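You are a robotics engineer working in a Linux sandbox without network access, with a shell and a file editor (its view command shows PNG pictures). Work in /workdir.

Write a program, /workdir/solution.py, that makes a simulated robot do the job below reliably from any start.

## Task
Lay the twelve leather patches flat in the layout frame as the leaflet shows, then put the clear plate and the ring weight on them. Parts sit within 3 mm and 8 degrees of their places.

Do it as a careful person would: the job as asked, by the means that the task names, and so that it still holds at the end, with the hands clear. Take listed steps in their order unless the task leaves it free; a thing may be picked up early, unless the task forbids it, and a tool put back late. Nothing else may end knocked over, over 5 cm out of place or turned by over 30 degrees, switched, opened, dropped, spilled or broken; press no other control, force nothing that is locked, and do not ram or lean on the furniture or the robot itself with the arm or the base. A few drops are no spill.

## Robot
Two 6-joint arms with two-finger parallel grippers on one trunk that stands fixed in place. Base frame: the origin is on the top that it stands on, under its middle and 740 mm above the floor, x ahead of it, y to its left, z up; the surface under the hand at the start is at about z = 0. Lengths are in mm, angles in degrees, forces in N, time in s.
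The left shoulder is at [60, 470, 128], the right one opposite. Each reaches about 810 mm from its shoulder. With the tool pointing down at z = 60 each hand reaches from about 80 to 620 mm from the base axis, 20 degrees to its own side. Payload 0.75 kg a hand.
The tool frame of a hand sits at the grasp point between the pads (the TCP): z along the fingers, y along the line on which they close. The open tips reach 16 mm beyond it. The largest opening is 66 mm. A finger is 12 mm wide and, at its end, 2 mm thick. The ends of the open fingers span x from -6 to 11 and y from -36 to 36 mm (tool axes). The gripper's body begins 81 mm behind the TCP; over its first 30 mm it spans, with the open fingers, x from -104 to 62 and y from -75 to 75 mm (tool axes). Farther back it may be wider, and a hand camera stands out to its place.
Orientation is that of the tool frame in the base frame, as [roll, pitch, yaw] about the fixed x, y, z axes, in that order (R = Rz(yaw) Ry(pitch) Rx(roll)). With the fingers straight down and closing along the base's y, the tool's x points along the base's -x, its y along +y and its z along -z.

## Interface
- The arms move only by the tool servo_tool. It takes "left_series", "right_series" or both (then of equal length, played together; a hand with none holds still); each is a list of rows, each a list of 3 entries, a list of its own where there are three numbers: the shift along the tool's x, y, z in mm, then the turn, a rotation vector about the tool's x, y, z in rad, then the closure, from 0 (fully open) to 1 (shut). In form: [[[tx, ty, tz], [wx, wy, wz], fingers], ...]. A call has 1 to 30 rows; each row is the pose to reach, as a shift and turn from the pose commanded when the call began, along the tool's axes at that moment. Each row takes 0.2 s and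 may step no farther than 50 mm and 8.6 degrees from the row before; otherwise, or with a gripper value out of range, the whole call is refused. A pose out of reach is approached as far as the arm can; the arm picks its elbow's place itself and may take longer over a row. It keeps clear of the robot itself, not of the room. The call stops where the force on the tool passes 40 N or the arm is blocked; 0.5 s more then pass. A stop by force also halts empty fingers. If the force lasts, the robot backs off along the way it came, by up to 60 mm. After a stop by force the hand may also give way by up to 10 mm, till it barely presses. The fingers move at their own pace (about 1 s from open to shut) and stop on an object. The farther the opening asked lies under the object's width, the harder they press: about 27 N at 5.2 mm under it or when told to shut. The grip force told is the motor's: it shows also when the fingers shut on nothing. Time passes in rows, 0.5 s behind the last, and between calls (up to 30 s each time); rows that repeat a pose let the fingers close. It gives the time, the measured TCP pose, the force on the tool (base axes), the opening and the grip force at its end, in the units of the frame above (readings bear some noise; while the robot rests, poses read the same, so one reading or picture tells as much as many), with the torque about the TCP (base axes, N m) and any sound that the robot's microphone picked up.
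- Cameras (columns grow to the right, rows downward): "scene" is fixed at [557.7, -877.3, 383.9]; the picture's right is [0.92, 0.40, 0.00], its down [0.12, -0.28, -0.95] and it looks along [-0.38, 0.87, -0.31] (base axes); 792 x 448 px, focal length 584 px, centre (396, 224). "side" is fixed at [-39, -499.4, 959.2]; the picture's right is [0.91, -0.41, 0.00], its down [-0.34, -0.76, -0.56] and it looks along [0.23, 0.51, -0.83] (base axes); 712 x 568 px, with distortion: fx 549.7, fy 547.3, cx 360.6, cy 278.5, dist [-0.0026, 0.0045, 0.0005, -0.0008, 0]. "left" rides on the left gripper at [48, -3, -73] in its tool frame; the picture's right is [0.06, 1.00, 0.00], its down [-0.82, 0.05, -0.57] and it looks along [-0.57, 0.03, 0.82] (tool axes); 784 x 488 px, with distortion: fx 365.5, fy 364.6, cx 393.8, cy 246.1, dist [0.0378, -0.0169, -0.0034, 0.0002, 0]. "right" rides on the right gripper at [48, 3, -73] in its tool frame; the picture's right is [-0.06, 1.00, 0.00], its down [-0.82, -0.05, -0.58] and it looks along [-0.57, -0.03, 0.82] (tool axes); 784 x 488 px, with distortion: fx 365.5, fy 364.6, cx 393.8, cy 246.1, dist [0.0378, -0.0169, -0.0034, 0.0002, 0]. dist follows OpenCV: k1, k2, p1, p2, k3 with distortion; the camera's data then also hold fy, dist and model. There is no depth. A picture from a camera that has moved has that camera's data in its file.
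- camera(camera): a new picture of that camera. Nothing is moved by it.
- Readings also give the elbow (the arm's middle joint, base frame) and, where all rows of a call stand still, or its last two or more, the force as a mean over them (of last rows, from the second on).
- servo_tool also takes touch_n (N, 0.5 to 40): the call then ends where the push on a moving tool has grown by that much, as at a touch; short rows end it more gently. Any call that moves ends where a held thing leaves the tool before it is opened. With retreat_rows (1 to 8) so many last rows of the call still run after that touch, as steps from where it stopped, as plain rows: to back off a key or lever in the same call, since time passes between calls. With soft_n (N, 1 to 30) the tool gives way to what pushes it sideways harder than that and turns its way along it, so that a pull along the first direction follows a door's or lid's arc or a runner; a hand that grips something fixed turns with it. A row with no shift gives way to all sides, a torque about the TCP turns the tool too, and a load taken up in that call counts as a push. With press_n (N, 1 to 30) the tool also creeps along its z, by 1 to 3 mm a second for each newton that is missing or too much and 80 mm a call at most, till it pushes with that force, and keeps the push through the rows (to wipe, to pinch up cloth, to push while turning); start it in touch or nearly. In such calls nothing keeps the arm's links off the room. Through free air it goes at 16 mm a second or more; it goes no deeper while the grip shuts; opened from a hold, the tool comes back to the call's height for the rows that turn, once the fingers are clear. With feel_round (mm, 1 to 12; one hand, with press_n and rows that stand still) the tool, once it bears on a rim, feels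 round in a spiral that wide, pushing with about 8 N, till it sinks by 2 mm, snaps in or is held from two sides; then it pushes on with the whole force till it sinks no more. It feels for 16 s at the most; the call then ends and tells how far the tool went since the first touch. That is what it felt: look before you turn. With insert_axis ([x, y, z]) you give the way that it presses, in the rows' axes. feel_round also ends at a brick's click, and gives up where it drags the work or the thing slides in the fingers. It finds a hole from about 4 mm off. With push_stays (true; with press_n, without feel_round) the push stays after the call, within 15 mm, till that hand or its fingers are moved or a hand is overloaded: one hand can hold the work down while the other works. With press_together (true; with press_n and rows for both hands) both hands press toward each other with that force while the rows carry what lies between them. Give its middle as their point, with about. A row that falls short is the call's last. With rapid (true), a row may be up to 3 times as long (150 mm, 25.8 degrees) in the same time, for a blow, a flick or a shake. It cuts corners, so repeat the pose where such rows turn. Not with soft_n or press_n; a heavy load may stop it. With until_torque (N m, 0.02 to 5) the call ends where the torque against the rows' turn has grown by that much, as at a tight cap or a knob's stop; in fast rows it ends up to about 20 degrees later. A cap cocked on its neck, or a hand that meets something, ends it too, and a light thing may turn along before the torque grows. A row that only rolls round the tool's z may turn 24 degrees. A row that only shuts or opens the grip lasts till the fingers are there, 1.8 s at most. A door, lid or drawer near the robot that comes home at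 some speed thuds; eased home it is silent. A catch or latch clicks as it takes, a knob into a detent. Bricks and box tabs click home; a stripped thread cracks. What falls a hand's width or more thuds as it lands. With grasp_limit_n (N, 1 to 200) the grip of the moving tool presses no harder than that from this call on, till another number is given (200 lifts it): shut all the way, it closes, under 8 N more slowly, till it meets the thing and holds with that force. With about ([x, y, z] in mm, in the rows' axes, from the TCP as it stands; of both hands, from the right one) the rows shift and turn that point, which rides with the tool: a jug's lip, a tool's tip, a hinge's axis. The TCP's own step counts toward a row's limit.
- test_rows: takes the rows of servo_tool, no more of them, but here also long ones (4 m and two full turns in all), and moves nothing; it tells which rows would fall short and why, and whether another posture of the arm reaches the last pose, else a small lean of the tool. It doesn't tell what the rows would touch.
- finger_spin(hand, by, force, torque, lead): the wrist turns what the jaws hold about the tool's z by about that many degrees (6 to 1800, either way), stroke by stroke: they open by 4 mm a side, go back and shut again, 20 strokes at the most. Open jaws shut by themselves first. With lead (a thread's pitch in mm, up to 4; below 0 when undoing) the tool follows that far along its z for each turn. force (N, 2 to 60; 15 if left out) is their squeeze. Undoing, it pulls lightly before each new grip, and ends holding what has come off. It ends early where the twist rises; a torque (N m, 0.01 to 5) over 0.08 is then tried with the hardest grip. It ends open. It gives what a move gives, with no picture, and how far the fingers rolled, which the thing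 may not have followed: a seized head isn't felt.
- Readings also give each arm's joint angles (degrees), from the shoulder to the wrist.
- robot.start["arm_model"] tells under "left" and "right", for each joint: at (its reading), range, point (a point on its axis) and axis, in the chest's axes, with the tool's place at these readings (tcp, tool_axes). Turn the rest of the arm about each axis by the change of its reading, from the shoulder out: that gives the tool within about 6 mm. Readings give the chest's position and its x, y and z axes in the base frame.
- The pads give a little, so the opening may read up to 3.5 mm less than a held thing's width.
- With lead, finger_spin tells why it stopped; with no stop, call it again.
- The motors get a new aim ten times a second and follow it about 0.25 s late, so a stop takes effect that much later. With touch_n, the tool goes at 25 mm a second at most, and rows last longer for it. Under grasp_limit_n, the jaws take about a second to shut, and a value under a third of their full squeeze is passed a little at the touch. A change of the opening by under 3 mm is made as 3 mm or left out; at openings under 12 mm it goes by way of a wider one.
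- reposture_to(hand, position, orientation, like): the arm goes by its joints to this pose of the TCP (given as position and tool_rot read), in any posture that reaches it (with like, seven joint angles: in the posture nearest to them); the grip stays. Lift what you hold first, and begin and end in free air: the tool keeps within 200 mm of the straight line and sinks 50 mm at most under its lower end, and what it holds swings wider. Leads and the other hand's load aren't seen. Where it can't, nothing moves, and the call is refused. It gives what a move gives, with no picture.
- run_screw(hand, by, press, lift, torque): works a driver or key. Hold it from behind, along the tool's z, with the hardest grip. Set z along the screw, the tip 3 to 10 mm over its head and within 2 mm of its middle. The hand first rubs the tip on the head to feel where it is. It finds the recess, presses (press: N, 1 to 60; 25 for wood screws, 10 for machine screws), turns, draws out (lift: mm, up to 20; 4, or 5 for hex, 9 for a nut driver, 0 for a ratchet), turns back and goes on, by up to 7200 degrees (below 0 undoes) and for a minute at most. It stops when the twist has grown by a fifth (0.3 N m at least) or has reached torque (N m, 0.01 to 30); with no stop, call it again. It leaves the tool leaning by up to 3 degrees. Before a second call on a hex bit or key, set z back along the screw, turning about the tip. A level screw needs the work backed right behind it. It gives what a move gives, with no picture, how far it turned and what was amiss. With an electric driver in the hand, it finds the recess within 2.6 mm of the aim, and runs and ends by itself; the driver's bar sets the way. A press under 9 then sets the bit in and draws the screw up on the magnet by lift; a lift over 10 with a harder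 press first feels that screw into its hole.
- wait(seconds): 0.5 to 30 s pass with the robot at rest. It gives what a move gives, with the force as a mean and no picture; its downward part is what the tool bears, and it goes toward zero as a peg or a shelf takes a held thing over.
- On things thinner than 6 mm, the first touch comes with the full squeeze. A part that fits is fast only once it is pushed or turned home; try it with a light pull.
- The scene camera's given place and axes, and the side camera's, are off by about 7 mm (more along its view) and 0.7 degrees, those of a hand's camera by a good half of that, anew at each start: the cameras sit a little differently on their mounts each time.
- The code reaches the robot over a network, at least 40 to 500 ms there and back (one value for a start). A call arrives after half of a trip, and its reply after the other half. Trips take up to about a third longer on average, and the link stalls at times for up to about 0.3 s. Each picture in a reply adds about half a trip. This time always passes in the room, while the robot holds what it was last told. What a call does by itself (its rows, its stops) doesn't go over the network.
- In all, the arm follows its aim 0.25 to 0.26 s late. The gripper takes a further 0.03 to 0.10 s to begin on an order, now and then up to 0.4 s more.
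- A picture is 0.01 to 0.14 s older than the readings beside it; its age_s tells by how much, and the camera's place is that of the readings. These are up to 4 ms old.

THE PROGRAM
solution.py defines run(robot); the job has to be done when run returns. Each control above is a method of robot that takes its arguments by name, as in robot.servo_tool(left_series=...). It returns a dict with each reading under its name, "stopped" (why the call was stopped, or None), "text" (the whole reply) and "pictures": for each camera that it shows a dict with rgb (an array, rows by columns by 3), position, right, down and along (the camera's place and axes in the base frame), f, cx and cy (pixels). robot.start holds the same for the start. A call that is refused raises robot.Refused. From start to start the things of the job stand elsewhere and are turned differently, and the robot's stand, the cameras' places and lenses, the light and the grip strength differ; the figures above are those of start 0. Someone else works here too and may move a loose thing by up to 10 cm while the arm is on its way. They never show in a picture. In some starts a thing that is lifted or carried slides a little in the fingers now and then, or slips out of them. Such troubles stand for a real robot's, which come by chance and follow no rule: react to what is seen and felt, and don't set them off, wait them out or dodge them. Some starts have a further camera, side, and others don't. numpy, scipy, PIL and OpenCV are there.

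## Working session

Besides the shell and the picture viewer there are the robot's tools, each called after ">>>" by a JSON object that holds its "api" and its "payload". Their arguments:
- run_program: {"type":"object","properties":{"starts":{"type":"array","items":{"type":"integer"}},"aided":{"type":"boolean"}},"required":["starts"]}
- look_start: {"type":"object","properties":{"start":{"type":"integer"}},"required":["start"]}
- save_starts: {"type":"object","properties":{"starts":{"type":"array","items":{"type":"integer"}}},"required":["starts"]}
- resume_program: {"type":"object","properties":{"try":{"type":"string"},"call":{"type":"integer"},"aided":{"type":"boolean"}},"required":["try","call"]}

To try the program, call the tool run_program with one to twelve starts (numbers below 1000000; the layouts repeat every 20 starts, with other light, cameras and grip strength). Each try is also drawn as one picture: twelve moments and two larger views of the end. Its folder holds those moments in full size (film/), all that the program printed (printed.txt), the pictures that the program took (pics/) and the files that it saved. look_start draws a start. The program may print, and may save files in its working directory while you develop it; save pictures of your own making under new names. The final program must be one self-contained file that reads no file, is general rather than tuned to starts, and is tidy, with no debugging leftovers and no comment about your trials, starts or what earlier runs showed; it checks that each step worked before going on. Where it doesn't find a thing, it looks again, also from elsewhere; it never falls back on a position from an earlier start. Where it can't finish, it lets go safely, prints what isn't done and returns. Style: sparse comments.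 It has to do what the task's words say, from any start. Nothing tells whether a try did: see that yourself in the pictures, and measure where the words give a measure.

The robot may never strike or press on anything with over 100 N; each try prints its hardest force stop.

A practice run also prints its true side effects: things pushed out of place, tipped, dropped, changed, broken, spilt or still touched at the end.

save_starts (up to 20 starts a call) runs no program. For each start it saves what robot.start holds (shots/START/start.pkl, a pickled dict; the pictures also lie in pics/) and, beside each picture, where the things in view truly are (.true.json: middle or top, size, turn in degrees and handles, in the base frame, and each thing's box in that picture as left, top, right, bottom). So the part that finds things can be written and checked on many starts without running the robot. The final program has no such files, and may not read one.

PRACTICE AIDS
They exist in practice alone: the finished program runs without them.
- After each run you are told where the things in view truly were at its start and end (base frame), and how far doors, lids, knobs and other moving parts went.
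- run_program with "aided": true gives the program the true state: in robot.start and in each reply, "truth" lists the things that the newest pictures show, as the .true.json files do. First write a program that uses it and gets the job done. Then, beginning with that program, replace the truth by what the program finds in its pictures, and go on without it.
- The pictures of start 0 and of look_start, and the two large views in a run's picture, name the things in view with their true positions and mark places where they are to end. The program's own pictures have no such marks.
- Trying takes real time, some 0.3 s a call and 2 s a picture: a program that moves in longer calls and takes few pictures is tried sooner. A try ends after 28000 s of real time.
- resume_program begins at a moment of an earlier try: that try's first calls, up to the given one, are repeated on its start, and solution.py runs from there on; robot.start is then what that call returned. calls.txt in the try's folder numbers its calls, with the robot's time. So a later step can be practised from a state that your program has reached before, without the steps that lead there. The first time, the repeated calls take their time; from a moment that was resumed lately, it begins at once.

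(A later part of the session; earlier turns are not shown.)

```bash
cd /workdir && wc -l src/*.py && cat mk.sh && cat src/00_head.py src/05_hand.py src/10_things.py
```

```text
   84 src/00_head.py
   29 src/05_hand.py
  250 src/10_things.py
  301 src/20_vision.py
  365 src/30_arm.py
  209 src/40_table.py
  326 src/50_job.py
  102 src/90_debug.py
 1666 total
#!/bin/bash
# mk.sh [final]
cd /workdir; if [ "$1" = final ]; then cat src/[0-8]*.py > solution.py; else cat src/[0-9]*.py $1 > solution.py; fi
"""Lay twelve leather patches in the layout frame, then put on the clear plate and the ring weight.

Poses are 4x4 matrices in the base frame, lengths are in mm and angles in degrees. A "shift" is six
numbers: a move, and a turn about the thing's own origin. The hand cameras find every thing by its
edges, and each sighting also calibrates the arm that made it.
"""
from contextlib import suppress
from copy import copy
from itertools import product

import cv2
import numpy as np
from numpy.linalg import inv, norm
from scipy.spatial.transform import Rotation

RAD = np.pi / 180


class Trouble(Exception):
    """A step did not work."""


class Unseen(Trouble):
    """The fingers do not hold their load as they should."""


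class Missing(Trouble):
    """There is nothing left to try."""


def turn(vector):
    return cv2.Rodrigues(np.asarray(vector, float) * RAD)[0]


def turn_of(R):
    return Rotation.from_matrix(R).as_rotvec() / RAD


def pose(p=(0, 0, 0), R=np.eye(3)):
    T = np.eye(4)
    T[:3, :3], T[:3, 3] = R, p
    return T


def level(p, yaw):
    return pose(p, turn([0, 0, yaw]))


def yaw_of(T):
    return np.arctan2(T[1, 0], T[0, 0]) / RAD


def tilt_of(T):
    return np.arccos(np.clip(T[2, 2], -1, 1)) / RAD


def carry(T, points):
    return np.asarray(points) @ T[:3, :3].T + T[:3, 3]


def shifted(T, shift):
    return pose(T[:3, 3] + shift[:3], turn(shift[3:]) @ T[:3, :3])


def shift_between(A, B):
    return np.r_[B[:3, 3] - A[:3, 3], turn_of(B[:3, :3] @ A[:3, :3].T)]


def raised(T, dz):
    return pose([0, 0, dz]) @ T


def unit(v):
    return v / norm(v, axis=-1, keepdims=True)


def spread(move, height, tilt, yaw):
    return np.diag(np.square([move, move, height, tilt, tilt, yaw], dtype=float))


def footprint(T, corners):
    return corners @ T[:2, :2].T + T[:2, 3]


# ---------------------------------------------------------------- the hand

DOWN = np.diag([-1., 1., -1.])
TIPS = np.array([3.8, 0, 16.])
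FULL_OPENING = 66.


def hand_pose(point, yaw=0., pitch=0., beyond=0.):
    """The tool pointing down with its fingertips at the point, or so far beyond it. Pitch leans the wrist back."""
    return pose(point, turn([0, 0, yaw]) @ turn([0, -pitch, 0]) @ DOWN) @ pose([0, 0, beyond] - TIPS)


def finger_corners(opening):
    """Per finger, in the tool frame: up its outer edge, the tip's three corners, up its inner edge."""
    shape = np.array([[14.69, 14.91, -14], [8.81, 1.44, 16], [8.81, 0, 16], [-1.26, 0, 16], [-12.02, 2.95, -14]])
    return [(shape + [0, opening / 2, 0]) * [1, side, 1] for side in (1, -1)]


def tip_corners(T, opening):
    return carry(T, np.vstack([finger[1:4] for finger in finger_corners(opening)]))


class Grip:
    """A way to hold a thing: the tool's pose in the thing's frame, the width held and the play round it."""

    def __init__(self, cost, tool, width, play):
        self.cost, self.tool, self.width, self.play = cost, tool, width, min(play, FULL_OPENING - width)


# ---------------------------------------------------------------- the things, as edge models

class Outline:
    """Edge points of a thing, each with the foot of the wall under it and that wall's facing.

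    brighter is 1 or -1 where the side that the wall faces is known to be the brighter or darker one.
    clear marks edges of clear plastic, which show by their tint alone.
    """

    def __init__(self, rows):
        rows = np.concatenate(rows)
        self.top, self.foot, self.along, self.facing = (rows[:, i:i + 3] for i in (0, 3, 6, 9))
        self.brighter, self.clear = rows[:, 12], rows[:, 13] > 0


def wall(a, b, top, foot, gap=3., skip=3., slope=0., brighter=0, clear=False):
    """Outline rows of a straight wall from a to b that faces to the right of that way."""
    a, b = np.asarray(a, float), np.asarray(b, float)
    length, along = norm(b - a), unit(b - a)
    facing = np.array([along[1], -along[0]])
    steps = np.linspace(skip, length - skip, max(2, int((length - 2 * skip) / gap) + 1))
    return np.array([[*p, top, *(p + slope * facing), foot, *along, 0, *facing, 0, brighter, clear]
                     for p in a + steps[:, None] * along])


def circle(radius, count, centre=(0, 0)):
    angles = np.arange(count) * 2 * np.pi / count
    return centre + radius * np.c_[np.cos(angles), np.sin(angles)]


def hoop(radius, z, count=20, outward=1):
    """Outline rows of a round edge."""
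    return np.array([[*p, z, *p, z, -y, x, 0, x, y, 0, 0, 0] for p, (x, y) in zip(circle(radius, count), circle(outward, count))])


def sides(corners):
    return list(zip(corners, np.roll(corners, -1, axis=0)))


def box(x0, x1, y0, y1):
    return np.array([[x0, y0], [x1, y0], [x1, y1], [x0, y1]], float)


def inset(corners, by):
    """The counter-clockwise polygon with each side moved inward by its own amount."""
    normals = np.array([unit(b - a)[::-1] * [-1, 1] for a, b in sides(corners)])
    offsets = (normals * corners).sum(1) + by
    return np.array([np.linalg.solve(normals[[i - 1, i]], offsets[[i - 1, i]]) for i in range(len(corners))])


def room_inside(polygon, points):
    """How far each point lies inside a counter-clockwise convex polygon; below 0 when outside."""
    return np.min([(points - a) @ (unit(b - a)[::-1] * [-1, 1]) for a, b in sides(polygon)], 0)


class Thing:
    """pose is where it was last seen, lost whether it has to be looked for, rest its place once laid in the frame.

    A part is carried lift above its seat, and lined up with its lowest point poise above it, offset by aim.
    to_follow and to_find are the least agreement and share of a sighting. An edge beside a wrong colour counts
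    by off_colour; sway is how far the thing usually tilts in the fingers.
    """
    colour, heavy = None, False
    smear, faint, probes, off_colour, sway = 2., .1, 28, .25, .3
    to_follow, to_find = (.62, .5), (.7, .65)
    pose = rest = slot = None
    aim = np.eye(4)
    lost, misfits = True, 0

    def outline(self, eye):
        return self.edges

    def hull(self):
        return np.array([[*c, z] for c in self.corners for z in (0, self.height)])

    def blocks(self):
        return [(self.corners, self.height)]

    def plausible(self, view, T):
        return True


# The frame's x runs from its FRONT label to its back, its y to the left.
FRAME_HALF = (85., 125.)
WELL_HALF = (68., 106.2)
RIM_Z, FLOOR_Z = 18.4, 16.
RIB_TOP, RIB_SLOPE = .62, .51
PATCH_THICK = 4.5
BOARD_Z, PEDESTAL_Z, PEDESTAL_RADIUS = 9., 17., 13.
LONG_RIBS = [(45.73, 60.26), (4.28, -7.36), (-58.28, -48.82)]
CROSS_RIBS = [[(-20.94, -32.05), (17.70, 29.60)], [(-25.40, -11.08), (33.05, 25.73)],
              [(-23.89, -33.11), (23.82, 7.54)], [(-27.80, -15.94), (21.57, 31.59)]]
CROSS_SPANS = [(55, 105), (0, 55), (-55, 0), (-105, -55)]
COLOURS = [("black", "grey", "brown"), ("red", "black", "grey"), ("brown", "red", "black"), ("black", "grey", "red")]
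RIB_GAP, RIM_GAP, PATCH_BEVEL = 1.8, 2.9, .5
PIN_Y, PIN_TOP, PIN_ROOM = 115.8, 37., 14.5
PLATE_THICK, BAR_Z = 5.5, 21.
POST_RADIUS, POST_TOP = 9., 60.
POST_HEAD = [(POST_RADIUS, 57.), (5.9, POST_TOP)]
RING_RADIUS, BORE_RADIUS, RING_HEIGHT, RING_BEVEL = 27., 10.1, 32., 2.


def cell_corners(column, row):
    """Rib middles and rim faces round a cell, counter-clockwise, and which of its sides are ribs."""
    def line(a, b):
        return np.cross([*a, 1.], [*b, 1.])
    x, y = WELL_HALF
    lengthwise = [line((-70, a), (70, b)) for a, b in [(y, y), *LONG_RIBS, (-y, -y)]]
    y0, y1 = CROSS_SPANS[column]
    crosswise = [line((a, y0), (b, y1)) for a, b in [(-x, -x), *CROSS_RIBS[column], (x, x)]]
    lines = [lengthwise[column + 1], crosswise[row + 1], lengthwise[column], crosswise[row]]
    corners = np.array([np.cross(lines[i - 1], lines[i]) for i in range(4)])
    return corners[:, :2] / corners[:, 2:], np.array([column < 3, row < 2, column > 0, row > 0])


class Patch(Thing):
    """Its origin is the middle of its underside."""
    height, usual_z, yaws, likely = PATCH_THICK, BOARD_Z, range(0, 360, 6), 1.3
    to_follow, to_find = (.66, .5), (.82, .65)
    lift, poise, squeeze = 39., 6., 12

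    def __init__(self, column, row):
        shade = COLOURS[column][row]
        self.name = "%s patch of column %d" % (shade, column + 1)
        self.colour = "neutral" if shade in ("black", "grey") else shade
        self.lightness = {"black": (0, .53), "grey": (.44, 9)}.get(shade, (0, 9))
        cell, self.ribbed = cell_corners(column, row)
        self.cell = inset(cell, RIB_TOP * self.ribbed)
        corners = inset(cell, np.where(self.ribbed, RIB_GAP, RIM_GAP))
        moments = cv2.moments(corners.astype(np.float32))
        middle = np.array([moments["m10"], moments["m01"]]) / moments["m00"]
        self.corners, self.seats = corners - middle, [pose([*middle, FLOOR_Z])]
        self.edges = Outline([wall(a, b, self.height - PATCH_BEVEL, 0, gap=2.5) for a, b in sides(self.corners)])
        to_rim = sum(unit(b - a)[::-1] * [1, -1] * (not rib) for (a, b), rib in zip(sides(cell), self.ribbed))
        self.aim = pose([*.3 * to_rim, 0])
        self.grips = [grip for edge in (2, 3) for grip in self.grips_at(edge)]

    def grips_at(self, edge):
        """Grips with one pad flat on this edge and the other on the edge opposite, clear of the frame's pins."""
        (a, b), (c, d) = sides(self.corners)[edge], sides(self.corners)[edge - 2]
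        near, far = unit(b - a)[::-1] * [1, -1], unit(d - c)[::-1] * [1, -1]
        wedge = np.arccos(-near @ far) / RAD
        middle, along, centre = self.seats[0][:2, 3], unit(b - a), np.zeros(2)
        pin = [0, np.copysign(PIN_Y, middle[1])] - middle
        if norm(pin) < 50 and abs(pin @ along) < PIN_ROOM:
            centre = along * (pin @ along - np.copysign(PIN_ROOM, pin @ along))
        ends = centre + np.outer([(a - centre) @ near, (c - centre) @ far / (near @ far)], near)
        width = norm(ends[0] - ends[1]) + 5 * np.tan(wedge * RAD)
        for sign in (1, -1):
            yaw = np.arctan2(-sign * near[0], sign * near[1]) / RAD
            cost = wedge + 4 * max(width - 56, 0) + abs(yaw) / 8
            for pitch, play, extra in ((0, 14, 0), (0, 4, 20), (-8, 14, 16), (-16, 14, 32), (-24, 14, 48), (16, 14, 70)):
                yield Grip(cost + extra, hand_pose([*ends.mean(0), -.8], yaw, pitch), width, play)

    def plausible(self, view, T):
        """Whether what is seen at T is as light as this patch, and at a height where it could lie."""
        px = view.project(carry(T, np.c_[np.vstack([self.corners * .6, self.corners * .2]), [self.height] * 8]))
        light = np.median(sample(view.rgb, px[None])[0, view.shows(px), 1]) if view.shows(px).any() else -1
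        return self.lightness[0] < light < self.lightness[1] and -4.5 < T[2, 3] < 32

    def room(self, rest):
        return room_inside(self.cell, footprint(rest, self.corners))

    def lies_well(self, rest):
        return self.room(rest).min() > -.55 and norm((rest - self.seats[0])[:2, 3]) < 2.2


class Frame(Thing):
    name = "layout frame"
    height, usual_z, yaws, likely = RIM_Z, 0., range(-45, 46, 3), .5
    probes, to_follow, to_find = 180, (.62, .05), (.7, .2)
    corners = box(-FRAME_HALF[0], FRAME_HALF[0], -FRAME_HALF[1], FRAME_HALF[1])

    def __init__(self, patches):
        self.patches = patches
        self.rim = [wall(a, b, RIM_Z, RIM_Z, gap=4) for a, b in sides(self.corners)]
        self.rim += [wall(a, b, RIM_Z, RIM_Z, skip=2) for a, b in sides(box(-82.6, -70.5, -30, 30))]
        self.empty = [[wall(b, a, RIM_Z, FLOOR_Z, skip=5, slope=RIB_SLOPE * rib, brighter=int(rib))
                       for (a, b), rib in zip(sides(p.cell), p.ribbed)] for p in patches]
        self.filled = [[wall(b, a, RIM_Z, RIM_Z, brighter=-1) for (a, b), rib in zip(sides(p.cell), p.ribbed) if not rib]
                       for p in patches]

    def outline(self, eye):
        """The rim and the walls of the cells, as far as no patch lies against them."""
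        rows = list(self.rim)
        for patch, empty, filled in zip(self.patches, self.empty, self.filled):
            rows += empty if patch.rest is None else filled
        return Outline(rows)

    def blocks(self):
        return super().blocks() + [(circle(8, 8, (0, y)), PIN_TOP) for y in (-PIN_Y, PIN_Y)]


def round_grips(z, width, pitch_cost, yaw_cost):
    return [Grip(pitch_cost * pitch + yaw_cost * abs(np.sin(yaw * RAD)), hand_pose([0, 0, z], yaw, pitch, 14), width, 24)
            for yaw in range(0, 360, 15) for pitch in (0, 8, 16, 24, 30)]


class Plate(Thing):
    """Its origin is the middle of its underside, its y runs through the two holes. It is held by its post."""
    name, heavy = "clear plate", True
    height, usual_z = PLATE_THICK, BAR_Z
    smear, faint, to_follow, to_find = 4., .13, (.62, .12), (.7, .35)
    lift, poise, squeeze = 36., 21., 200
    corners = box(-70, 70, -125, 125)
    seats = [level([0, 0, FLOOR_Z + PATCH_THICK], yaw) for yaw in (0, 180)]

    def __init__(self):
        rows = [wall(a, b, self.height, 0, gap=5, brighter=-1, clear=True) for a, b in sides(self.corners)]
        self.edges = Outline(rows + [hoop(radius, z) for radius, z in POST_HEAD])
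        self.grips = round_grips(45, 2 * POST_RADIUS, 1.5, 30)

    def hull(self):
        return np.array([[*p, z] for p in circle(POST_RADIUS, 12) for z in (self.height, POST_TOP)])

    def blocks(self):
        return super().blocks() + [(circle(POST_RADIUS, 8), POST_TOP)]

    def lies_well(self, rest):
        holes = carry(rest, [[0, -PIN_Y, 0], [0, PIN_Y, 0]])
        return abs(abs(holes) - [0, PIN_Y, FLOOR_Z + PATCH_THICK]).max() < 2.5 and tilt_of(rest) < 2


class Ring(Thing):
    """Its seats are given from the plate."""
    name, colour, heavy = "ring weight", "blue", True
    height, usual_z, yaws, likely = RING_HEIGHT, BOARD_Z / 2, (0,), .9
    off_colour, sway, to_follow, to_find = .8, 3., (.6, .3), (.75, .45)
    lift, poise, squeeze = 66., 60., 200
    corners = circle(RING_RADIUS, 16)
    seats = [level([0, 0, PLATE_THICK], yaw) for yaw in range(0, 360, 15)]

    def __init__(self):
        self.grips = round_grips(19, 2 * RING_RADIUS, 1, 0)

    def outline(self, eye):
        """The bore, and the silhouette: the far half of the upper rim and the near half of the lower one."""
        rows = [hoop(BORE_RADIUS, self.height, outward=-1)]
        for z, up in ((self.height, 1), (0, -1)):
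            wide, narrow = hoop(RING_RADIUS, z - up * RING_BEVEL, 48), hoop(RING_RADIUS - RING_BEVEL, z, 48)
            to_eye = up * (eye - wide[:, :3])
            outward = (to_eye * wide[:, 9:12]).sum(1)
            steep = abs(to_eye[:, 2]) > abs(outward)
            rows.append(np.where(steep[:, None], wide, narrow)[outward < 0])
        return Outline(rows)

    def lies_well(self, rest):
        return norm(rest[:2, 3]) < 4 and abs(rest[2, 3] - FLOOR_Z - PATCH_THICK - PLATE_THICK) < 4
```

```bash
cd /workdir && cat src/20_vision.py
```

```text
# ---------------------------------------------------------------- pictures

# Colours as (log red/green, log blue/green), less the same for the wood of the table. Glare makes leather paler.
SHADES = [("wood", 0, .02), ("rim", .11, -.17), ("rib", .7, .52), ("neutral", -.16, .29), ("blue", -.5, .5),
          ("brown", .23, -.07), ("red", .7, .2)]
PALE_SHADES = [("brown", .15, .1), ("red", .48, .2)]


def chroma(rgb):
    logs = np.log(rgb + .02)
    return logs[..., ::2] - logs[..., 1:2]


def tint(rgb):
    """A grey picture in which the clear plate is a little brighter than what lies behind it."""
    return chroma(rgb) @ np.float32([[-2.3] * 3, [.35] * 3])


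def sample(image, px):
    px = px.astype(np.float32)
    return cv2.remap(image, px[..., 0], px[..., 1], cv2.INTER_LINEAR, borderMode=cv2.BORDER_REPLICATE)


class View:
    """A picture of a hand camera. free marks the pixels that neither the fingers nor their load hide."""

    def __init__(self, picture, arm):
        self.arm, self.shades = arm, SHADES
        self.focal = np.array([picture["f"], picture.get("fy", picture["f"])])
        self.centre = np.array([picture["cx"], picture["cy"]])
        self.dist = picture.get("dist", np.zeros(5))
        self.rgb = cv2.GaussianBlur(picture["rgb"].astype(np.float32) / 255, (0, 0), .7)
        self.free = np.zeros(self.rgb.shape[:2], np.uint8)
        self.free[4:-4, 4:-4] = 1
        for outer, *tip, inner in finger_corners(arm.opening + 1):
            out = [0, np.sign(outer[1]), 0]
            far = [outer + np.multiply(out, 30) + [6, 0, -15], outer + np.multiply(out, 70) + [6, 0, -15]]
            rim = self.pixels(carry(inv(arm.mount), [*far[::-1], outer, *tip, inner]))
            rim = np.vstack([rim, rim[-1] + 3 * (rim[-1] - rim[-2])])
            self.hide(np.vstack([rim, [rim[0, 0], rim[-1, 1]]]))
        self.bright = np.percentile(self.rgb[::4, ::4, 1][self.free[::4, ::4] > 0], 80)
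        self.rgb /= self.bright

    @property
    def camera(self):
        return self.arm.camera

    def pixels(self, points):
        xy = np.clip(points[..., :2] / np.maximum(points[..., 2:], 1), -1.5, 1.5)
        x, y = xy[..., 0], xy[..., 1]
        k1, k2, p1, p2, k3 = self.dist
        r = x * x + y * y
        radial = 1 + r * (k1 + r * (k2 + r * k3))
        bent = [x * radial + 2 * p1 * x * y + p2 * (r + 2 * x * x), y * radial + p1 * (r + 2 * y * y) + 2 * p2 * x * y]
        return np.stack(bent, -1) * self.focal + self.centre

    def project(self, points):
        return self.pixels(carry(inv(self.camera), points))

    def hide(self, polygon, margin=4):
        polygon = [polygon.round().astype(np.int32)]
        cv2.fillPoly(self.free, polygon, 0)
        cv2.polylines(self.free, polygon, True, 0, 2 * margin + 1)

    def without(self, thing, T):
        view = copy(self)
        view.free = self.free.copy()
        view.hide(cv2.convexHull(self.project(carry(T, thing.hull())).astype(np.float32))[:, 0])
        return view

    def in_glare(self):
        view = copy(self)
        view.shades = SHADES + PALE_SHADES
        return view

    def shows(self, px):
        return cv2.remap(self.free, *np.moveaxis(np.atleast_2d(px.T).T.astype(np.float32)[None], -1, 0),
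                         cv2.INTER_NEAREST)[0] > 0

    def wood(self):
        return np.median(chroma(self.rgb[::4, ::4][self.free[::4, ::4] > 0]), 0)

    def shade(self, rgb, name):
        """How surely each colour is of the named shade rather than any other, from 0 to 1."""
        tone = chroma(rgb) - self.arm.wood
        far = np.array([norm(tone - np.float32(shade[1:]), axis=-1) for shade in self.shades])
        own = np.array([shade[0] == name for shade in self.shades])
        return np.clip(.5 + (far[~own].min(0) - far[own].min(0)) / .12, 0, 1)

    def profiles(self, px, normal, reach, smear):
        """Colours across each edge point, in half pixels, averaged along the edge."""
        steps = np.arange(-reach, reach + .1, .5)
        across = px[:, None] + steps[:, None] * normal[:, None]
        slides = np.linspace(-smear, smear, 2 * int(smear / 1.5) + 1)
        return sum(sample(self.rgb, across + s * (normal[:, ::-1] * [1, -1])[:, None]) for s in slides) / len(slides)


class Sighting:
    """info: how well each direction of the pose was seen; pull: how the picture still pulls against the guess.

    share is the part of the thing's edges that was in view, agree the part of those that the picture bore out.
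    """

    def __init__(self, T, info, pull, agree, share):
        self.pose, self.info, self.pull, self.agree, self.share = T, info, pull, agree, share

    def beats(self, agree, share):
        return self.agree > agree and self.share > share


def edge_candidates(view, thing, T, reach):
    """For each visible edge point: its pixel, normal and place, and the edges near it with their merits.

    Where a wall is in view, an edge in the picture may be its foot or its top, so it counts as either.
    """
    eye = carry(inv(T), view.camera[:3, 3])
    edges = thing.outline(eye)
    wall_seen = ((eye - edges.foot) * edges.facing).sum(1) > 0
    points = carry(T, np.where(wall_seen[:, None], edges.foot, edges.top))
    px, top = view.project(points), view.project(carry(T, edges.top))
    normal = unit((view.project(points + edges.along @ T[:3, :3].T) - px)[:, ::-1] * [1, -1] + 1e-9)
    outward = view.project(points + edges.facing @ T[:3, :3].T) - px
    normal *= np.where((outward * normal).sum(1) < 0, -1, 1)[:, None]
    keep = view.shows(px) & view.shows(top)
    if keep.sum() < 20:
        return None
    px, top, normal, points, brighter, clear = (a[keep] for a in (px, top, normal, points, edges.brighter, edges.clear))
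    crease = np.clip(((px - top) * normal).sum(1), 0, 20)[:, None]
    span = reach + int(crease.max()) + 4
    colours = view.profiles(px, normal, span, thing.smear)
    rise = np.gradient(np.where(clear[:, None, None], tint(colours), colours), axis=1) * 2
    strength = np.sqrt(norm(rise, axis=2))
    before, after = np.roll(strength, 1, 1), np.roll(strength, -1, 1)
    place = np.arange(-span, span + .1, .5) + .25 * (before - after) / np.minimum(before + after - 2 * strength, -1e-6)
    strength *= np.where(rise[..., 1] * brighter[:, None] < 0, .2, 1)
    peaks = np.minimum(strength, np.where(clear, .27, 9)[:, None]) * (strength >= before) * (strength > after)
    own = np.interp(view.shade(colours, thing.colour), (0, 1), (thing.off_colour, 1)) if thing.colour else np.ones_like(peaks)

    def beside(values, by):
        columns = np.arange(values.shape[1]) + np.round(2 * by).astype(int)
        return np.take_along_axis(values, np.clip(columns + np.zeros((len(px), 1), int), 0, values.shape[1] - 1), 1)

    as_foot = peaks * beside(own, -crease - 2.5), beside(strength, -crease)
    as_top = peaks * beside(own, np.array(-2.5)) * .9 * (crease > 1) * (brighter[:, None] == 0), beside(strength, crease)
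    offsets = np.hstack([place, place + crease])
    clarity = np.hstack([as_foot[0], as_top[0]]) * (abs(offsets) <= reach)
    merit = clarity * (1 + .5 * np.minimum(np.hstack([as_foot[1], as_top[1]]) / (clarity + 1e-6), 1))
    order = np.argsort(-merit, 1)[:, :8]
    return px, normal, points, keep.mean(), *(np.take_along_axis(a, order, 1) for a in (offsets, merit, clarity))


def track(view, thing, guess, doubt, reaches=(12, 4, 3)):
    """Fit the thing's edges to the picture, starting from a guess with the covariance doubt."""
    shift, prior = np.zeros(6), inv(doubt)
    for reach in reaches:
        T = shifted(guess, shift)
        found = edge_candidates(view, thing, T, reach)
        if found is None:
            return None
        px, normal, points, share, offsets, merit, clarity = found
        moves = [np.broadcast_to(axis, points.shape) for axis in np.eye(3)]
        moves += [np.cross(axis * RAD, points - T[:3, 3]) for axis in np.eye(3)]
        J = np.stack([((view.project(points + .1 * m) - px) * normal).sum(1) * 10 for m in moves], 1)
        step, rows = np.zeros(6), np.arange(len(px))
        for width in np.geomspace(reach, max(reach / 5, .7), 7):
            best = np.argmax(merit * np.exp(-.5 * ((offsets - (J @ step)[:, None]) / (width + .7)) ** 2), 1)
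            seen, clear = offsets[rows, best], np.clip((clarity[rows, best] - thing.faint) / .06, 0, 1)
            weight = clear / (1 + ((seen - J @ step) / width) ** 2) ** 2 / max(1, width / 2) ** 2
            info = J.T @ (J * weight[:, None])
            step = np.linalg.solve(info + prior, J.T @ (weight * seen) - prior @ shift)
        good = clear * (abs(seen - J @ step) < np.maximum(1, .4 * view.focal[0] / norm(points - view.camera[:3, 3], axis=1)))
        shift = shift_between(guess, shifted(T, step))
    result = Sighting(shifted(guess, shift), info, prior @ shift, good.mean(), share)
    result.debug = (px + normal * np.clip(seen, -9, 9)[:, None], good, seen - J @ step, clarity[rows, best], points, normal)
    return result


def best_fit(view, thing, guess, *trials):
    """Track with ever looser doubts and wider reaches, till the picture bears the thing out well."""
    best = None
    for lit, (doubt, reaches) in product([view, view.in_glare()] if thing.colour else [view], trials):
        seen = track(lit, thing, guess, doubt, reaches)
        if seen and seen.beats(*thing.to_follow) and (best is None or seen.agree > best.agree + .1):
            best = seen
        if best and best.agree > .82:
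            break
    return best


def search(view, thing, z, centre, radius, scales, keep=6):
    """The likeliest level poses of a thing with its foot at height z, from a top-down copy of the picture."""
    reach = int(norm(thing.corners, axis=1).max() * max(scales) / 2) + 5
    count = int(radius / 2)
    axis = np.arange(-2 * (count + reach), 2 * (count + reach) + 1.)
    ground = np.stack(np.meshgrid(axis + centre[0], axis + centre[1], [z + thing.height], indexing="ij"), -1)[:, :, 0]
    px = view.project(ground).astype(np.float32)
    flat = sample(cv2.GaussianBlur(view.rgb, (0, 0), .8), px)
    free = cv2.remap(view.free, px[..., 0], px[..., 1], cv2.INTER_NEAREST)[::2, ::2] > 0
    dx, dy = (cv2.Sobel(flat, -1, *order) / 8 for order in ((0, 1), (1, 0)))
    layers = []
    for angle in np.arange(8) * np.pi / 8:
        c, s = np.float32(np.cos(angle)), np.float32(np.sin(angle))
        across = np.maximum(norm(dx * c + dy * s, axis=2) - norm(dy * c - dx * s, axis=2), 0)
        across = cv2.GaussianBlur(cv2.dilate(np.sqrt(np.minimum(across / .04, 1)), np.ones((3, 3))), (0, 0), 1.2)
        layers.append(np.where(free, across[::2, ::2], np.float32(.35)))
    edges = thing.outline(carry(inv(pose([*centre, z])), view.camera[:3, 3]))
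    pick = np.flatnonzero(abs(edges.top[:, 2] - thing.height) < 3)[::max(1, len(edges.top) // thing.probes)]
    spots, facing = edges.top[pick, :2], np.arctan2(edges.facing[pick, 1], edges.facing[pick, 0])
    if thing.colour:
        shade = np.where(free, view.shade(flat[::2, ::2], thing.colour), .5).astype(np.float32)
        layers += [shade, -shade / 2]
        outward = edges.facing[pick, :2]
        spots = np.vstack([spots, spots - 3 * outward, spots + 5 * outward])
    size = 2 * count + 1
    best, which, trials = np.full((size, size), -9, np.float32), np.zeros((size, size), int), []
    for scale in scales:
        for yaw in thing.yaws:
            kinds = np.round((facing + yaw * RAD) * 8 / np.pi).astype(int) % 8
            kinds = np.r_[kinds, np.repeat([8, 9], len(kinds))]
            total = np.zeros((size, size), np.float32)
            for (i, j), kind in zip(np.round(spots @ turn([0, 0, yaw])[:2, :2].T * scale / 2).astype(int) + reach, kinds):
                total += layers[kind][i:i + size, j:j + size]
            total /= len(facing)
            which[total > best] = len(trials)
            best = np.maximum(best, total)
            trials.append((scale, yaw))
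    found, eye = [], view.camera[:3, 3]
    for _ in range(keep):
        i, j = np.unravel_index(best.argmax(), best.shape)
        scale, yaw = trials[which[i, j]]
        top = eye + ([centre[0] + 2 * (i - count), centre[1] + 2 * (j - count), z + thing.height] - eye) / scale
        if best[i, j] > thing.likely:
            found.append(level(top - [0, 0, thing.height], yaw))
        best[max(i - 4, 0):i + 5, max(j - 4, 0):j + 5] = -9
    return found


def search_plate(view, plate, centre, radius, keep=4):
    """The likeliest level poses of the plate: the head of its post is a bright disc, its outline a step in tint."""
    grey = np.where(view.free > 0, tint(cv2.GaussianBlur(view.rgb, (0, 0), .8))[..., 0], np.float32(np.nan))
    axis, head = np.arange(-radius, radius + 1., 2), POST_HEAD[0][1]
    spots = np.stack(np.meshgrid(axis + centre[0], axis + centre[1], [plate.usual_z + head]), -1)[:, :, 0]
    inner, outer = (np.sort([sample(grey, view.project(spots + [*p, 0])) for p in circle(r, 10)], 0) for r in (5, 14))
    discs = np.nan_to_num(inner[1] - outer[-2] + 0 * inner[-1])
    rim, facing = plate.edges.top[plate.edges.clear], plate.edges.facing[plate.edges.clear]
    eye, found = view.camera[:3, 3], []
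    for _ in range(keep):
        i, j = np.unravel_index(discs.argmax(), discs.shape)
        if discs[i, j] < .07:
            break
        discs[max(i - 8, 0):i + 9, max(j - 8, 0):j + 9] = 0
        ray = (spots[i, j] - eye) / (spots[i, j, 2] - eye[2])
        trials = [level(eye + ray * (z + head - eye[2]) - [0, 0, head], yaw)
                  for z in (0, 7, 14, 21, 27) for yaw in range(0, 180, 2)]
        inside, outside = (sample(grey, view.project(np.array([carry(T, rim + by * facing) for T in trials])))
                           for by in (-4, 4))
        scores = np.nan_to_num(np.exp(-((inside - outside - .13) / .09) ** 2) - .3).mean(1)
        found.append(trials[scores.argmax()])
    return found


def find_mount(picture, arm):
    """The camera's true place on the hand, from the outline of the open fingers."""
    view = View(picture, arm)
    view.rgb = np.log(view.rgb.mean(2) + .1)
    points, along = [], []
    for (e, d, a, b, c), side in zip(finger_corners(arm.opening), (1, -1)):
        for p, q in ((e, d), (a, b), (b, c)):
            points += [p + (q - p) * f for f in np.linspace(.12, .88, 12)]
            along += [unit(q - p) * side] * 12
    points, along = np.array(points), np.array(along)

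    def outline(shift):
        T = inv(shifted(arm.mount, shift))
        px = view.pixels(carry(T, points))
        return px, unit((view.pixels(carry(T, points + along)) - px)[:, ::-1] * [-1, 1])

    def contrast(shift):
        px, normal = outline(shift)
        outside, inside = sample(view.rgb, np.array([px + 5 * normal, px - 5 * normal]))
        return np.clip(outside - inside, 0, .5).mean()

    axis = np.arange(-14, 14.1, 2)
    shift = max((np.r_[x, y, z, 0, 0, 0] for x in axis for y in axis for z in axis), key=contrast)
    view.rgb, prior = np.exp(view.rgb), inv(spread(5, 5, .3, .3))
    for reach in (10, 6, 4, 3, 3):
        px, normal = outline(shift)
        J = np.stack([((outline(shift + .01 * e)[0] - px) * normal).sum(1) * 100 for e in np.eye(6)], 1)
        grey = view.profiles(px, normal, reach + 1, 2)
        rise, rows = grey[:, 2:] - grey[:, :-2], np.arange(len(px))
        best = np.argmax(rise[:, 1:-1], 1) + 1
        a, b, c = (rise[rows, best + i] for i in (-1, 0, 1))
        seen = (best - 1) / 2 - reach + np.clip(.25 * (a - c) / np.minimum(a - 2 * b + c, -1e-6), -.5, .5)
        step = np.zeros(6)
        for width in np.geomspace(reach, reach / 6, 5):
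            weight = 4 / (1 + ((seen - J @ step) / width) ** 2) ** 2
            step = np.linalg.solve(J.T @ (J * weight[:, None]) + prior, J.T @ (weight * seen) - prior @ shift)
        shift = shift + step
    return shifted(arm.mount, shift)
```

```bash
cd /workdir && cat src/30_arm.py
```

```text
# ---------------------------------------------------------------- the arms

SHOULDER = np.array([60., 470., 128.])
UPPER_ARM, FOREARM, HAND = np.array([59.55, 0, 300.]), 300., 199.8
UPPER_LEAN = np.arctan2(UPPER_ARM[0], UPPER_ARM[2])
STRAIGHT = UPPER_LEAN / RAD
TOOL_AXES = np.array([[0, 0, 1.], [0, 1, 0], [-1, 0, 0]])
BACK_ROOM, ELBOW_STOP, LONG_LEVER = 103., 147.5, 480.
# An arm's errors: six joint offsets, six ways to flex, a shift of the camera, a move of the shoulder.
ARM_DOUBT = np.r_[[2.] * 6, [.9] * 6, [.35] * 3, [.15] * 3, [.8] * 3]


def forward(q, side):
    """The tool's pose at six joint angles; side is 1 for the left arm and -1 for the right one."""
    R = turn([0, 0, -side * q[0]]) @ turn([0, q[1], 0])
    elbow = SHOULDER * [1, side, 1] + R @ UPPER_ARM
    R = R @ turn([0, q[2] - 90, 0])
    wrist = elbow + R[:, 0] * FOREARM
    R = R @ turn([-side * q[3], 0, 0]) @ turn([0, q[4], 0]) @ turn([-side * q[5], 0, 0])
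    return pose(wrist + R[:, 0] * HAND, R @ TOOL_AXES)


def backward(T, side):
    wrist = T[:3, 3] - T[:3, 2] * HAND - SHOULDER * [1, side, 1]
    upper, out = norm(UPPER_ARM), norm(wrist[:2])
    bend = np.arccos(np.clip((wrist @ wrist - upper ** 2 - FOREARM ** 2) / (2 * upper * FOREARM), -1, 1))
    swing = np.arctan2(wrist[1], wrist[0]) / RAD
    lift = np.arctan2(out, wrist[2]) - np.arctan2(FOREARM * np.sin(bend), upper + FOREARM * np.cos(bend))
    M = (turn([0, 0, swing]) @ turn([0, (lift + bend) / RAD - 90, 0])).T @ T[:3, :3] @ TOOL_AXES.T
    rest = [lift - UPPER_LEAN, bend + UPPER_LEAN, -side * np.arctan2(M[1, 0], -M[2, 0]),
            np.arccos(np.clip(M[0, 0], -1, 1)), -side * np.arctan2(M[0, 1], M[0, 2])]
    return np.r_[-side * swing, np.array(rest) / RAD]


def joint_error(q, errors):
    upper, fore = np.sin(q[1] * RAD + UPPER_LEAN), np.sin((q[1] + q[2]) * RAD)
    hand = forward(np.r_[0, q[1:]], 1)[0, 2]
    flex = errors[6:12] * [upper, fore, hand, fore, hand, hand]
    return errors[:6] + [0, flex[:3].sum(), flex[3:5].sum(), 0, flex[5], 0]


def true_tool(q, side, errors):
    return pose(errors[18:21]) @ forward(q + joint_error(q, errors), side)


def lever(q):
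    return norm(UPPER_ARM) * np.sin(q[1] * RAD + UPPER_LEAN) + FOREARM * np.sin((q[1] + q[2]) * RAD)


class Joints:
    """How far the aim has to lead each joint: by its sag, and by its play in the way that it turns."""

    def __init__(self):
        self.ways = np.zeros(6)
        self.learnt = np.zeros((6, 2))
        self.P = np.tile(np.diag([.5, .1]) ** 2, (6, 1, 1))

    def lead(self, q, ways):
        play = np.array([.15, .3 + .0018 * lever(q), .4, .08, .22, .13])
        sag = np.array([0, .0025 * lever(q), .4, 0, 0, 0])
        return ways * np.maximum(play + self.learnt[:, 1], 0) + self.learnt[:, 0] - sag

    def unsettle(self, by):
        self.P += np.diag([.04 + by, .015 + by / 4]) ** 2

    def learn(self, miss):
        for j in np.flatnonzero(abs(self.ways) > .9):
            h = np.array([1, self.ways[j]])
            gain = self.P[j] @ h / (h @ self.P[j] @ h + .16 ** 2)
            self.learnt[j] = np.clip(self.learnt[j] + gain * miss[j], [-3, -.5], [3, 1])
            self.P[j] -= np.outer(gain, h @ self.P[j])


class Estimate:
    """A Kalman filter over the errors of both arms and the poses of the things."""

    def __init__(self, things):
        self.things = things
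        size = len(ARM_DOUBT)
        self.arm_slots = {1: slice(0, size), -1: slice(size, 2 * size)}
        for i, thing in enumerate(things):
            thing.slot = slice(2 * size + 6 * i, 2 * size + 6 * i + 6)
        self.forget()

    def forget(self):
        self.errors = np.zeros(2 * len(ARM_DOUBT))
        self.P = np.diag(np.r_[ARM_DOUBT, ARM_DOUBT, np.ones(6 * len(self.things))] ** 2)
        for thing in self.things:
            thing.pose, thing.lost = None, True

    def put(self, thing, T, doubt):
        thing.pose, thing.rest, thing.lost = T, None, False
        self.P[thing.slot], self.P[:, thing.slot] = 0, 0
        self.P[thing.slot, thing.slot] = doubt

    def loosen(self, thing, doubt):
        self.P[thing.slot, thing.slot] += doubt

    def effect(self, arm, point):
        """How each error of the arm shifts a point that rides with its camera."""
        H, errors, here = np.zeros((6, len(self.P))), arm.errors, pose(point)
        local = inv(arm.camera) @ here
        for i, step in enumerate(np.eye(len(errors)) * .01):
            H[:, arm.slot.start + i] = shift_between(here, arm.camera_with(errors + step) @ local) * 100
        return H

    def expect(self, arm, thing):
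        H = -self.effect(arm, thing.pose[:3, 3])
        H[:, thing.slot] = np.eye(6)
        return H, H @ self.P @ H.T + arm.unmodelled

    def tension(self, arm, thing, seen):
        H, S = self.expect(arm, thing)
        give = inv(np.eye(6) + seen.info @ S)
        return H, S, give, give @ (seen.pull + seen.info @ shift_between(thing.pose, seen.pose))

    def surprises(self, arm, thing, seen):
        _, S, _, force = self.tension(arm, thing, seen)
        return force @ S @ force > 30

    def learn(self, arm, thing, seen):
        H, _, give, force = self.tension(arm, thing, seen)
        gain = self.P @ H.T
        step = gain @ force
        self.P -= gain @ give @ seen.info @ gain.T
        self.P = (self.P + self.P.T) / 2
        self.P[arm.slot, arm.slot] += np.diag((ARM_DOUBT * .012) ** 2)
        self.errors += step[:len(self.errors)]
        for other in self.things:
            if other.pose is not None:
                other.pose = shifted(other.pose, step[other.slot])

    def reload(self, arm):
        """A change of load bends the arm anew."""
        self.P[arm.slot, arm.slot] += np.diag(np.r_[[0] * 6, [.4] * 6, [0] * 9] ** 2)


def camera_pose(picture):
    axes = np.array([picture[k] for k in ("right", "down", "along")]).T
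    return pose(picture["position"], Rotation.from_matrix(axes).as_matrix())


class Arm:
    """One arm. Its poses are true ones: the readings, corrected by the estimate of its errors.

    load is the thing in its fingers, and hold the pose of that thing in the tool frame.
    """

    def __init__(self, robot, name, estimate):
        self.robot, self.name, self.estimate = robot, name, estimate
        self.side = 1 if name == "left" else -1
        self.slot = estimate.arm_slots[self.side]
        self.read(robot.start)
        self.mount = inv(forward(self.q, self.side)) @ camera_pose(robot.start["pictures"][name])
        self.wood = np.zeros(2, np.float32)
        self.unmodelled = spread(.3, .3, .1, .1)
        self.aim, self.closure, self.joints = self.q.copy(), 0., Joints()
        self.load = self.hold = self.held_opening = self.known = None

    def read(self, reply):
        R = Rotation.from_euler("xyz", reply[self.name + "_tool_rot"], degrees=True).as_matrix()
        self.q = backward(pose(reply[self.name + "_position"], R), self.side)
        self.opening = reply[self.name + "_gripper_width"]
        self.elbow = reply[self.name + "_joint angles"][3]

    @property
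    def errors(self):
        return self.estimate.errors[self.slot]

    @property
    def tool(self):
        return true_tool(self.q, self.side, self.errors)

    def camera_with(self, errors):
        return true_tool(self.q, self.side, errors) @ shifted(self.mount, errors[12:18])

    @property
    def camera(self):
        key = self.errors.tobytes(), self.mount.tobytes(), self.q.tobytes()
        if self.known is None or self.known[0] != key:
            self.known = key, self.camera_with(self.errors)
        return self.known[1]

    def joints_for(self, T):
        true = q = backward(pose(-self.errors[18:21]) @ T, self.side)
        for _ in range(3):
            q = true - joint_error(q, self.errors)
        return q

    def strain(self, T, lift=0., heavy=False, bend=36.):
        """How awkward it is to hold the tool at T and up to lift above it; infinite where it is out of reach."""
        for q in (self.joints_for(raised(T, lift)), self.joints_for(T)):
            if not (q[2] > bend and 12 < q[4] < 120 and abs(q[3]) < 80 and abs(q[5]) < 166):
                return np.inf
        return abs(q[5]) / 40 + abs(q[3]) / 4 + max(50 - q[2], 0) / 3 + heavy * max(lever(q) - LONG_LEVER, 0) / 2

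    def lowest(self, T):
        """The height of the lowest point of the fingers and their load, with the tool at T."""
        points = [tip_corners(T, self.opening)]
        if self.load:
            points.append(carry(T @ self.hold, np.c_[self.load.corners, np.zeros(len(self.load.corners))]))
        return np.vstack(points)[:, 2].min()

    def at_height(self, T, z):
        return raised(T, z - self.lowest(T))

    def within_reach(self, T):
        inward = -unit(np.r_[T[:2, 3] - SHOULDER[:2] * [1, self.side], 0])
        while self.joints_for(T)[2] < 40:
            T = pose(5 * inward) @ T
        return T

    def eased(self, T):
        """T, leaned out about the fingertips till the elbow is off its stop and clear of the wall behind."""
        outward = unit(np.r_[T[:2, 3] - SHOULDER[:2] * [1, self.side], 0])
        for _ in range(70):
            swing, lift, elbow = self.joints_for(T)[:3] * RAD
            behind = (20 - UPPER_ARM[2] * np.sin(lift)) * np.sin(swing) + 30 * np.cos(swing)
            if behind < BACK_ROOM and elbow < ELBOW_STOP * RAD:
                break
            T = shifted(T @ pose(TIPS), np.r_[0, 0, 0, np.cross([0, 0, .5], outward)]) @ pose(-TIPS)
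        return T

    def call(self, control, **arguments):
        try:
            reply = getattr(self.robot, control)(**arguments)
        except self.robot.Refused as refusal:
            raise Trouble("%s arm: %s" % (self.name, refusal)) from None
        self.read(reply)
        return reply

    def series(self, aims):
        origin = inv(forward(self.aim, self.side))
        rows = [origin @ forward(q, self.side) for q in aims]
        return {self.name + "_series": [[T[:3, 3].tolist(), (turn_of(T[:3, :3]) * RAD).tolist(), self.closure] for T in rows]}

    def clears_trunk(self, T):
        """Whether the tool can go down to T, and a little nearer to the trunk."""
        near = pose(-4 * unit(T[:3, 3] * [1, 1, 0]) - [0, 0, 4]) @ T
        aims = [*np.linspace(self.aim, self.joints_for(raised(near, 90)), 5)[1:], self.joints_for(near)]
        return "fall short" not in self.robot.test_rows(**self.series(aims))["text"]

    def send(self, aims, **options):
        reply = self.call("servo_tool", **self.series(aims), **options)
        self.aim = aims[-1]
        if reply["stopped"]:
            self.aim = self.q.copy()
            self.joints.unsettle(1.)
            raise Trouble("%s arm: %s" % (self.name, reply["stopped"]))

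    def follow(self, path, ways=None, touching=False):
        """Run through joint angles, aiming beyond them by the play and the sag of the joints."""
        ways, last, aims = self.joints.ways if ways is None else ways, self.q, [self.aim]
        self.joints.unsettle(.012 * abs(path[-1] - self.q)[:5].max())
        for q in path:
            ways = np.clip(ways + (q - last) / .05, -1, 1)
            aim, last = q + self.joints.lead(q, ways), q
            gap = shift_between(forward(aims[-1], self.side), forward(aim, self.side))
            parts = int(max(norm(gap[:3]) / 45, norm(gap[3:]) / 8)) + 1
            aims += list(np.linspace(aims[-1], aim, parts + 1)[1:])
        for i in range(1, len(aims), 30):
            self.send(aims[i:i + 30])
        self.joints.ways = ways
        if not touching:
            self.joints.learn(last - self.q)

    def go_to(self, q):
        """Set the aim anew, in absolute terms."""
        goal = forward(q, self.side)
        angles = Rotation.from_matrix(goal[:3, :3]).as_euler("xyz", degrees=True)
        self.call("reposture_to", hand=self.name, position=goal[:3, 3].tolist(), orientation=angles.tolist())
        self.aim = q

    def fold(self):
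        """Bend a stretched arm. Its elbow gives way in the right direction only while it is lowered briskly."""
        swing, slant, roll = self.q[0], self.q[1] + (self.q[2] - STRAIGHT) / 2, self.q[5]

        def posture(lower, bend):
            lift, elbow = slant + lower - bend / 2, STRAIGHT + bend
            return np.array([swing, lift, elbow, 0, 180 - lift - elbow, roll])

        for attempt in range(10):
            with suppress(Trouble):
                if self.elbow < STRAIGHT + 2:
                    self.send([posture(0, 0)] * min(attempt, 4) + [posture(4, 0), posture(8, 3), posture(9, 8)])
                    self.go_to(posture(8, 8))
                if self.elbow > STRAIGHT + 1:
                    self.send([posture(4, 12), posture(6, 24), posture(6, 34)])
            if self.elbow > STRAIGHT + 15:
                return
            self.go_to(posture(0, 6))
        raise Trouble("the %s arm stays stretched" % self.name)

    def move(self, *goals, step=28., touching=False):
        """Straight lines through the goals, the wrist rolling by the way that is open to it."""
        path, here, q0 = [], self.tool, self.q
        step = min(step, 14.) if self.burdened() else step
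        for goal in map(self.eased, goals):
            if np.isinf(self.strain(goal, bend=27)):
                raise Trouble("the %s arm cannot reach %s" % (self.name, goal[:3, 3].round()))
            q1 = self.joints_for(goal)
            lean = np.cross(here[:3, 2], goal[:3, 2])
            lean = lean * np.arcsin(min(norm(lean), 1)) / max(norm(lean), 1e-9) / RAD
            turning = norm(lean) + abs(q1[5] - q0[5] - q1[0] + q0[0]) + abs(q1[3] - q0[3]) / 2
            count = int(max(norm(goal[:3, 3] - here[:3, 3]) / step, turning / 5, abs(q1 - q0).max() / 6)) + 1
            for part in np.arange(1, count + 1) / count:
                q = self.joints_for(self.eased(shifted(here, np.r_[goal[:3, 3] - here[:3, 3], lean] * part)))
                path.append(np.r_[q[:5], q0[5] + (q1[5] - q0[5]) * part])
            here, q0 = goal, q1
        floor = min(self.tool[2, 3], here[2, 3]) - 12
        while len(path) > 1 and self.burdened() and not touching:
            self.follow([path.pop(0)])
            if self.tool[2, 3] < floor:
                raise Trouble("the %s arm sinks under its load" % self.name)
        self.follow(path, touching=touching)

    def burdened(self):
        """Whether the shoulder is near the most that it can lift."""
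        return self.load is not None and self.load.heavy and lever(self.q) > LONG_LEVER + 30

    def descend(self, goal, slack):
        """Go down to the goal, bearing only lightly on whatever the hand meets there."""
        for beyond in (.5, 2, 3.5):
            self.move(raised(goal, -beyond), step=8., touching=True)
            if self.tool[2, 3] - goal[2, 3] < slack:
                return
        raise Trouble("the %s hand met something on its way down" % self.name)

    def settle(self, goal, across=1., height=1., angle=1., tries=8, point=TIPS):
        """Correct by the readings till a point of the tool is at its place in the goal."""
        for attempt in range(tries + 1):
            miss = shift_between(self.tool @ pose(point), goal @ pose(point))
            if norm(miss[:2]) < across and abs(miss[2]) < height and abs(miss[5]) < angle and norm(miss[3:5]) < 1.2:
                return True
            if attempt == tries:
                return False
            q = self.by_wrist(miss, point)
            rest = shift_between(true_tool(q, self.side, self.errors) @ pose(point), goal @ pose(point))
            if abs(rest[2]) > height or norm(rest[3:5]) > 1:
                q = self.joints_for(goal)
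            self.follow([np.where(abs(q - self.q) < .06, self.q, q)], np.zeros(6))

    def by_wrist(self, miss, point):
        """Joint angles that mend a small miss with the wrist alone, which is finer than the arm."""
        here = self.tool @ pose(point)
        J = [shift_between(here, true_tool(self.q + e, self.side, self.errors) @ pose(point)) for e in np.eye(6)[3:] * .1]
        return self.q + np.r_[0, 0, 0, .1 * np.linalg.solve(np.array(J).T[[0, 1, 5]], miss[[0, 1, 5]])]

    def grip(self, opening, **options):
        self.closure = float(np.clip(1 - opening / FULL_OPENING, 0, 1))
        try:
            self.send([self.aim] * 2, **options)
        except Trouble:
            self.send([self.aim] * 2, **options)

    def look(self):
        return View(self.robot.camera(camera=self.name)["pictures"][self.name], self)

    def set_load(self, thing, hold=None):
        if (thing or self.load).heavy:
            self.joints.unsettle(.4)
            self.estimate.reload(self)
        self.load, self.hold, self.held_opening = thing, hold, self.opening
```

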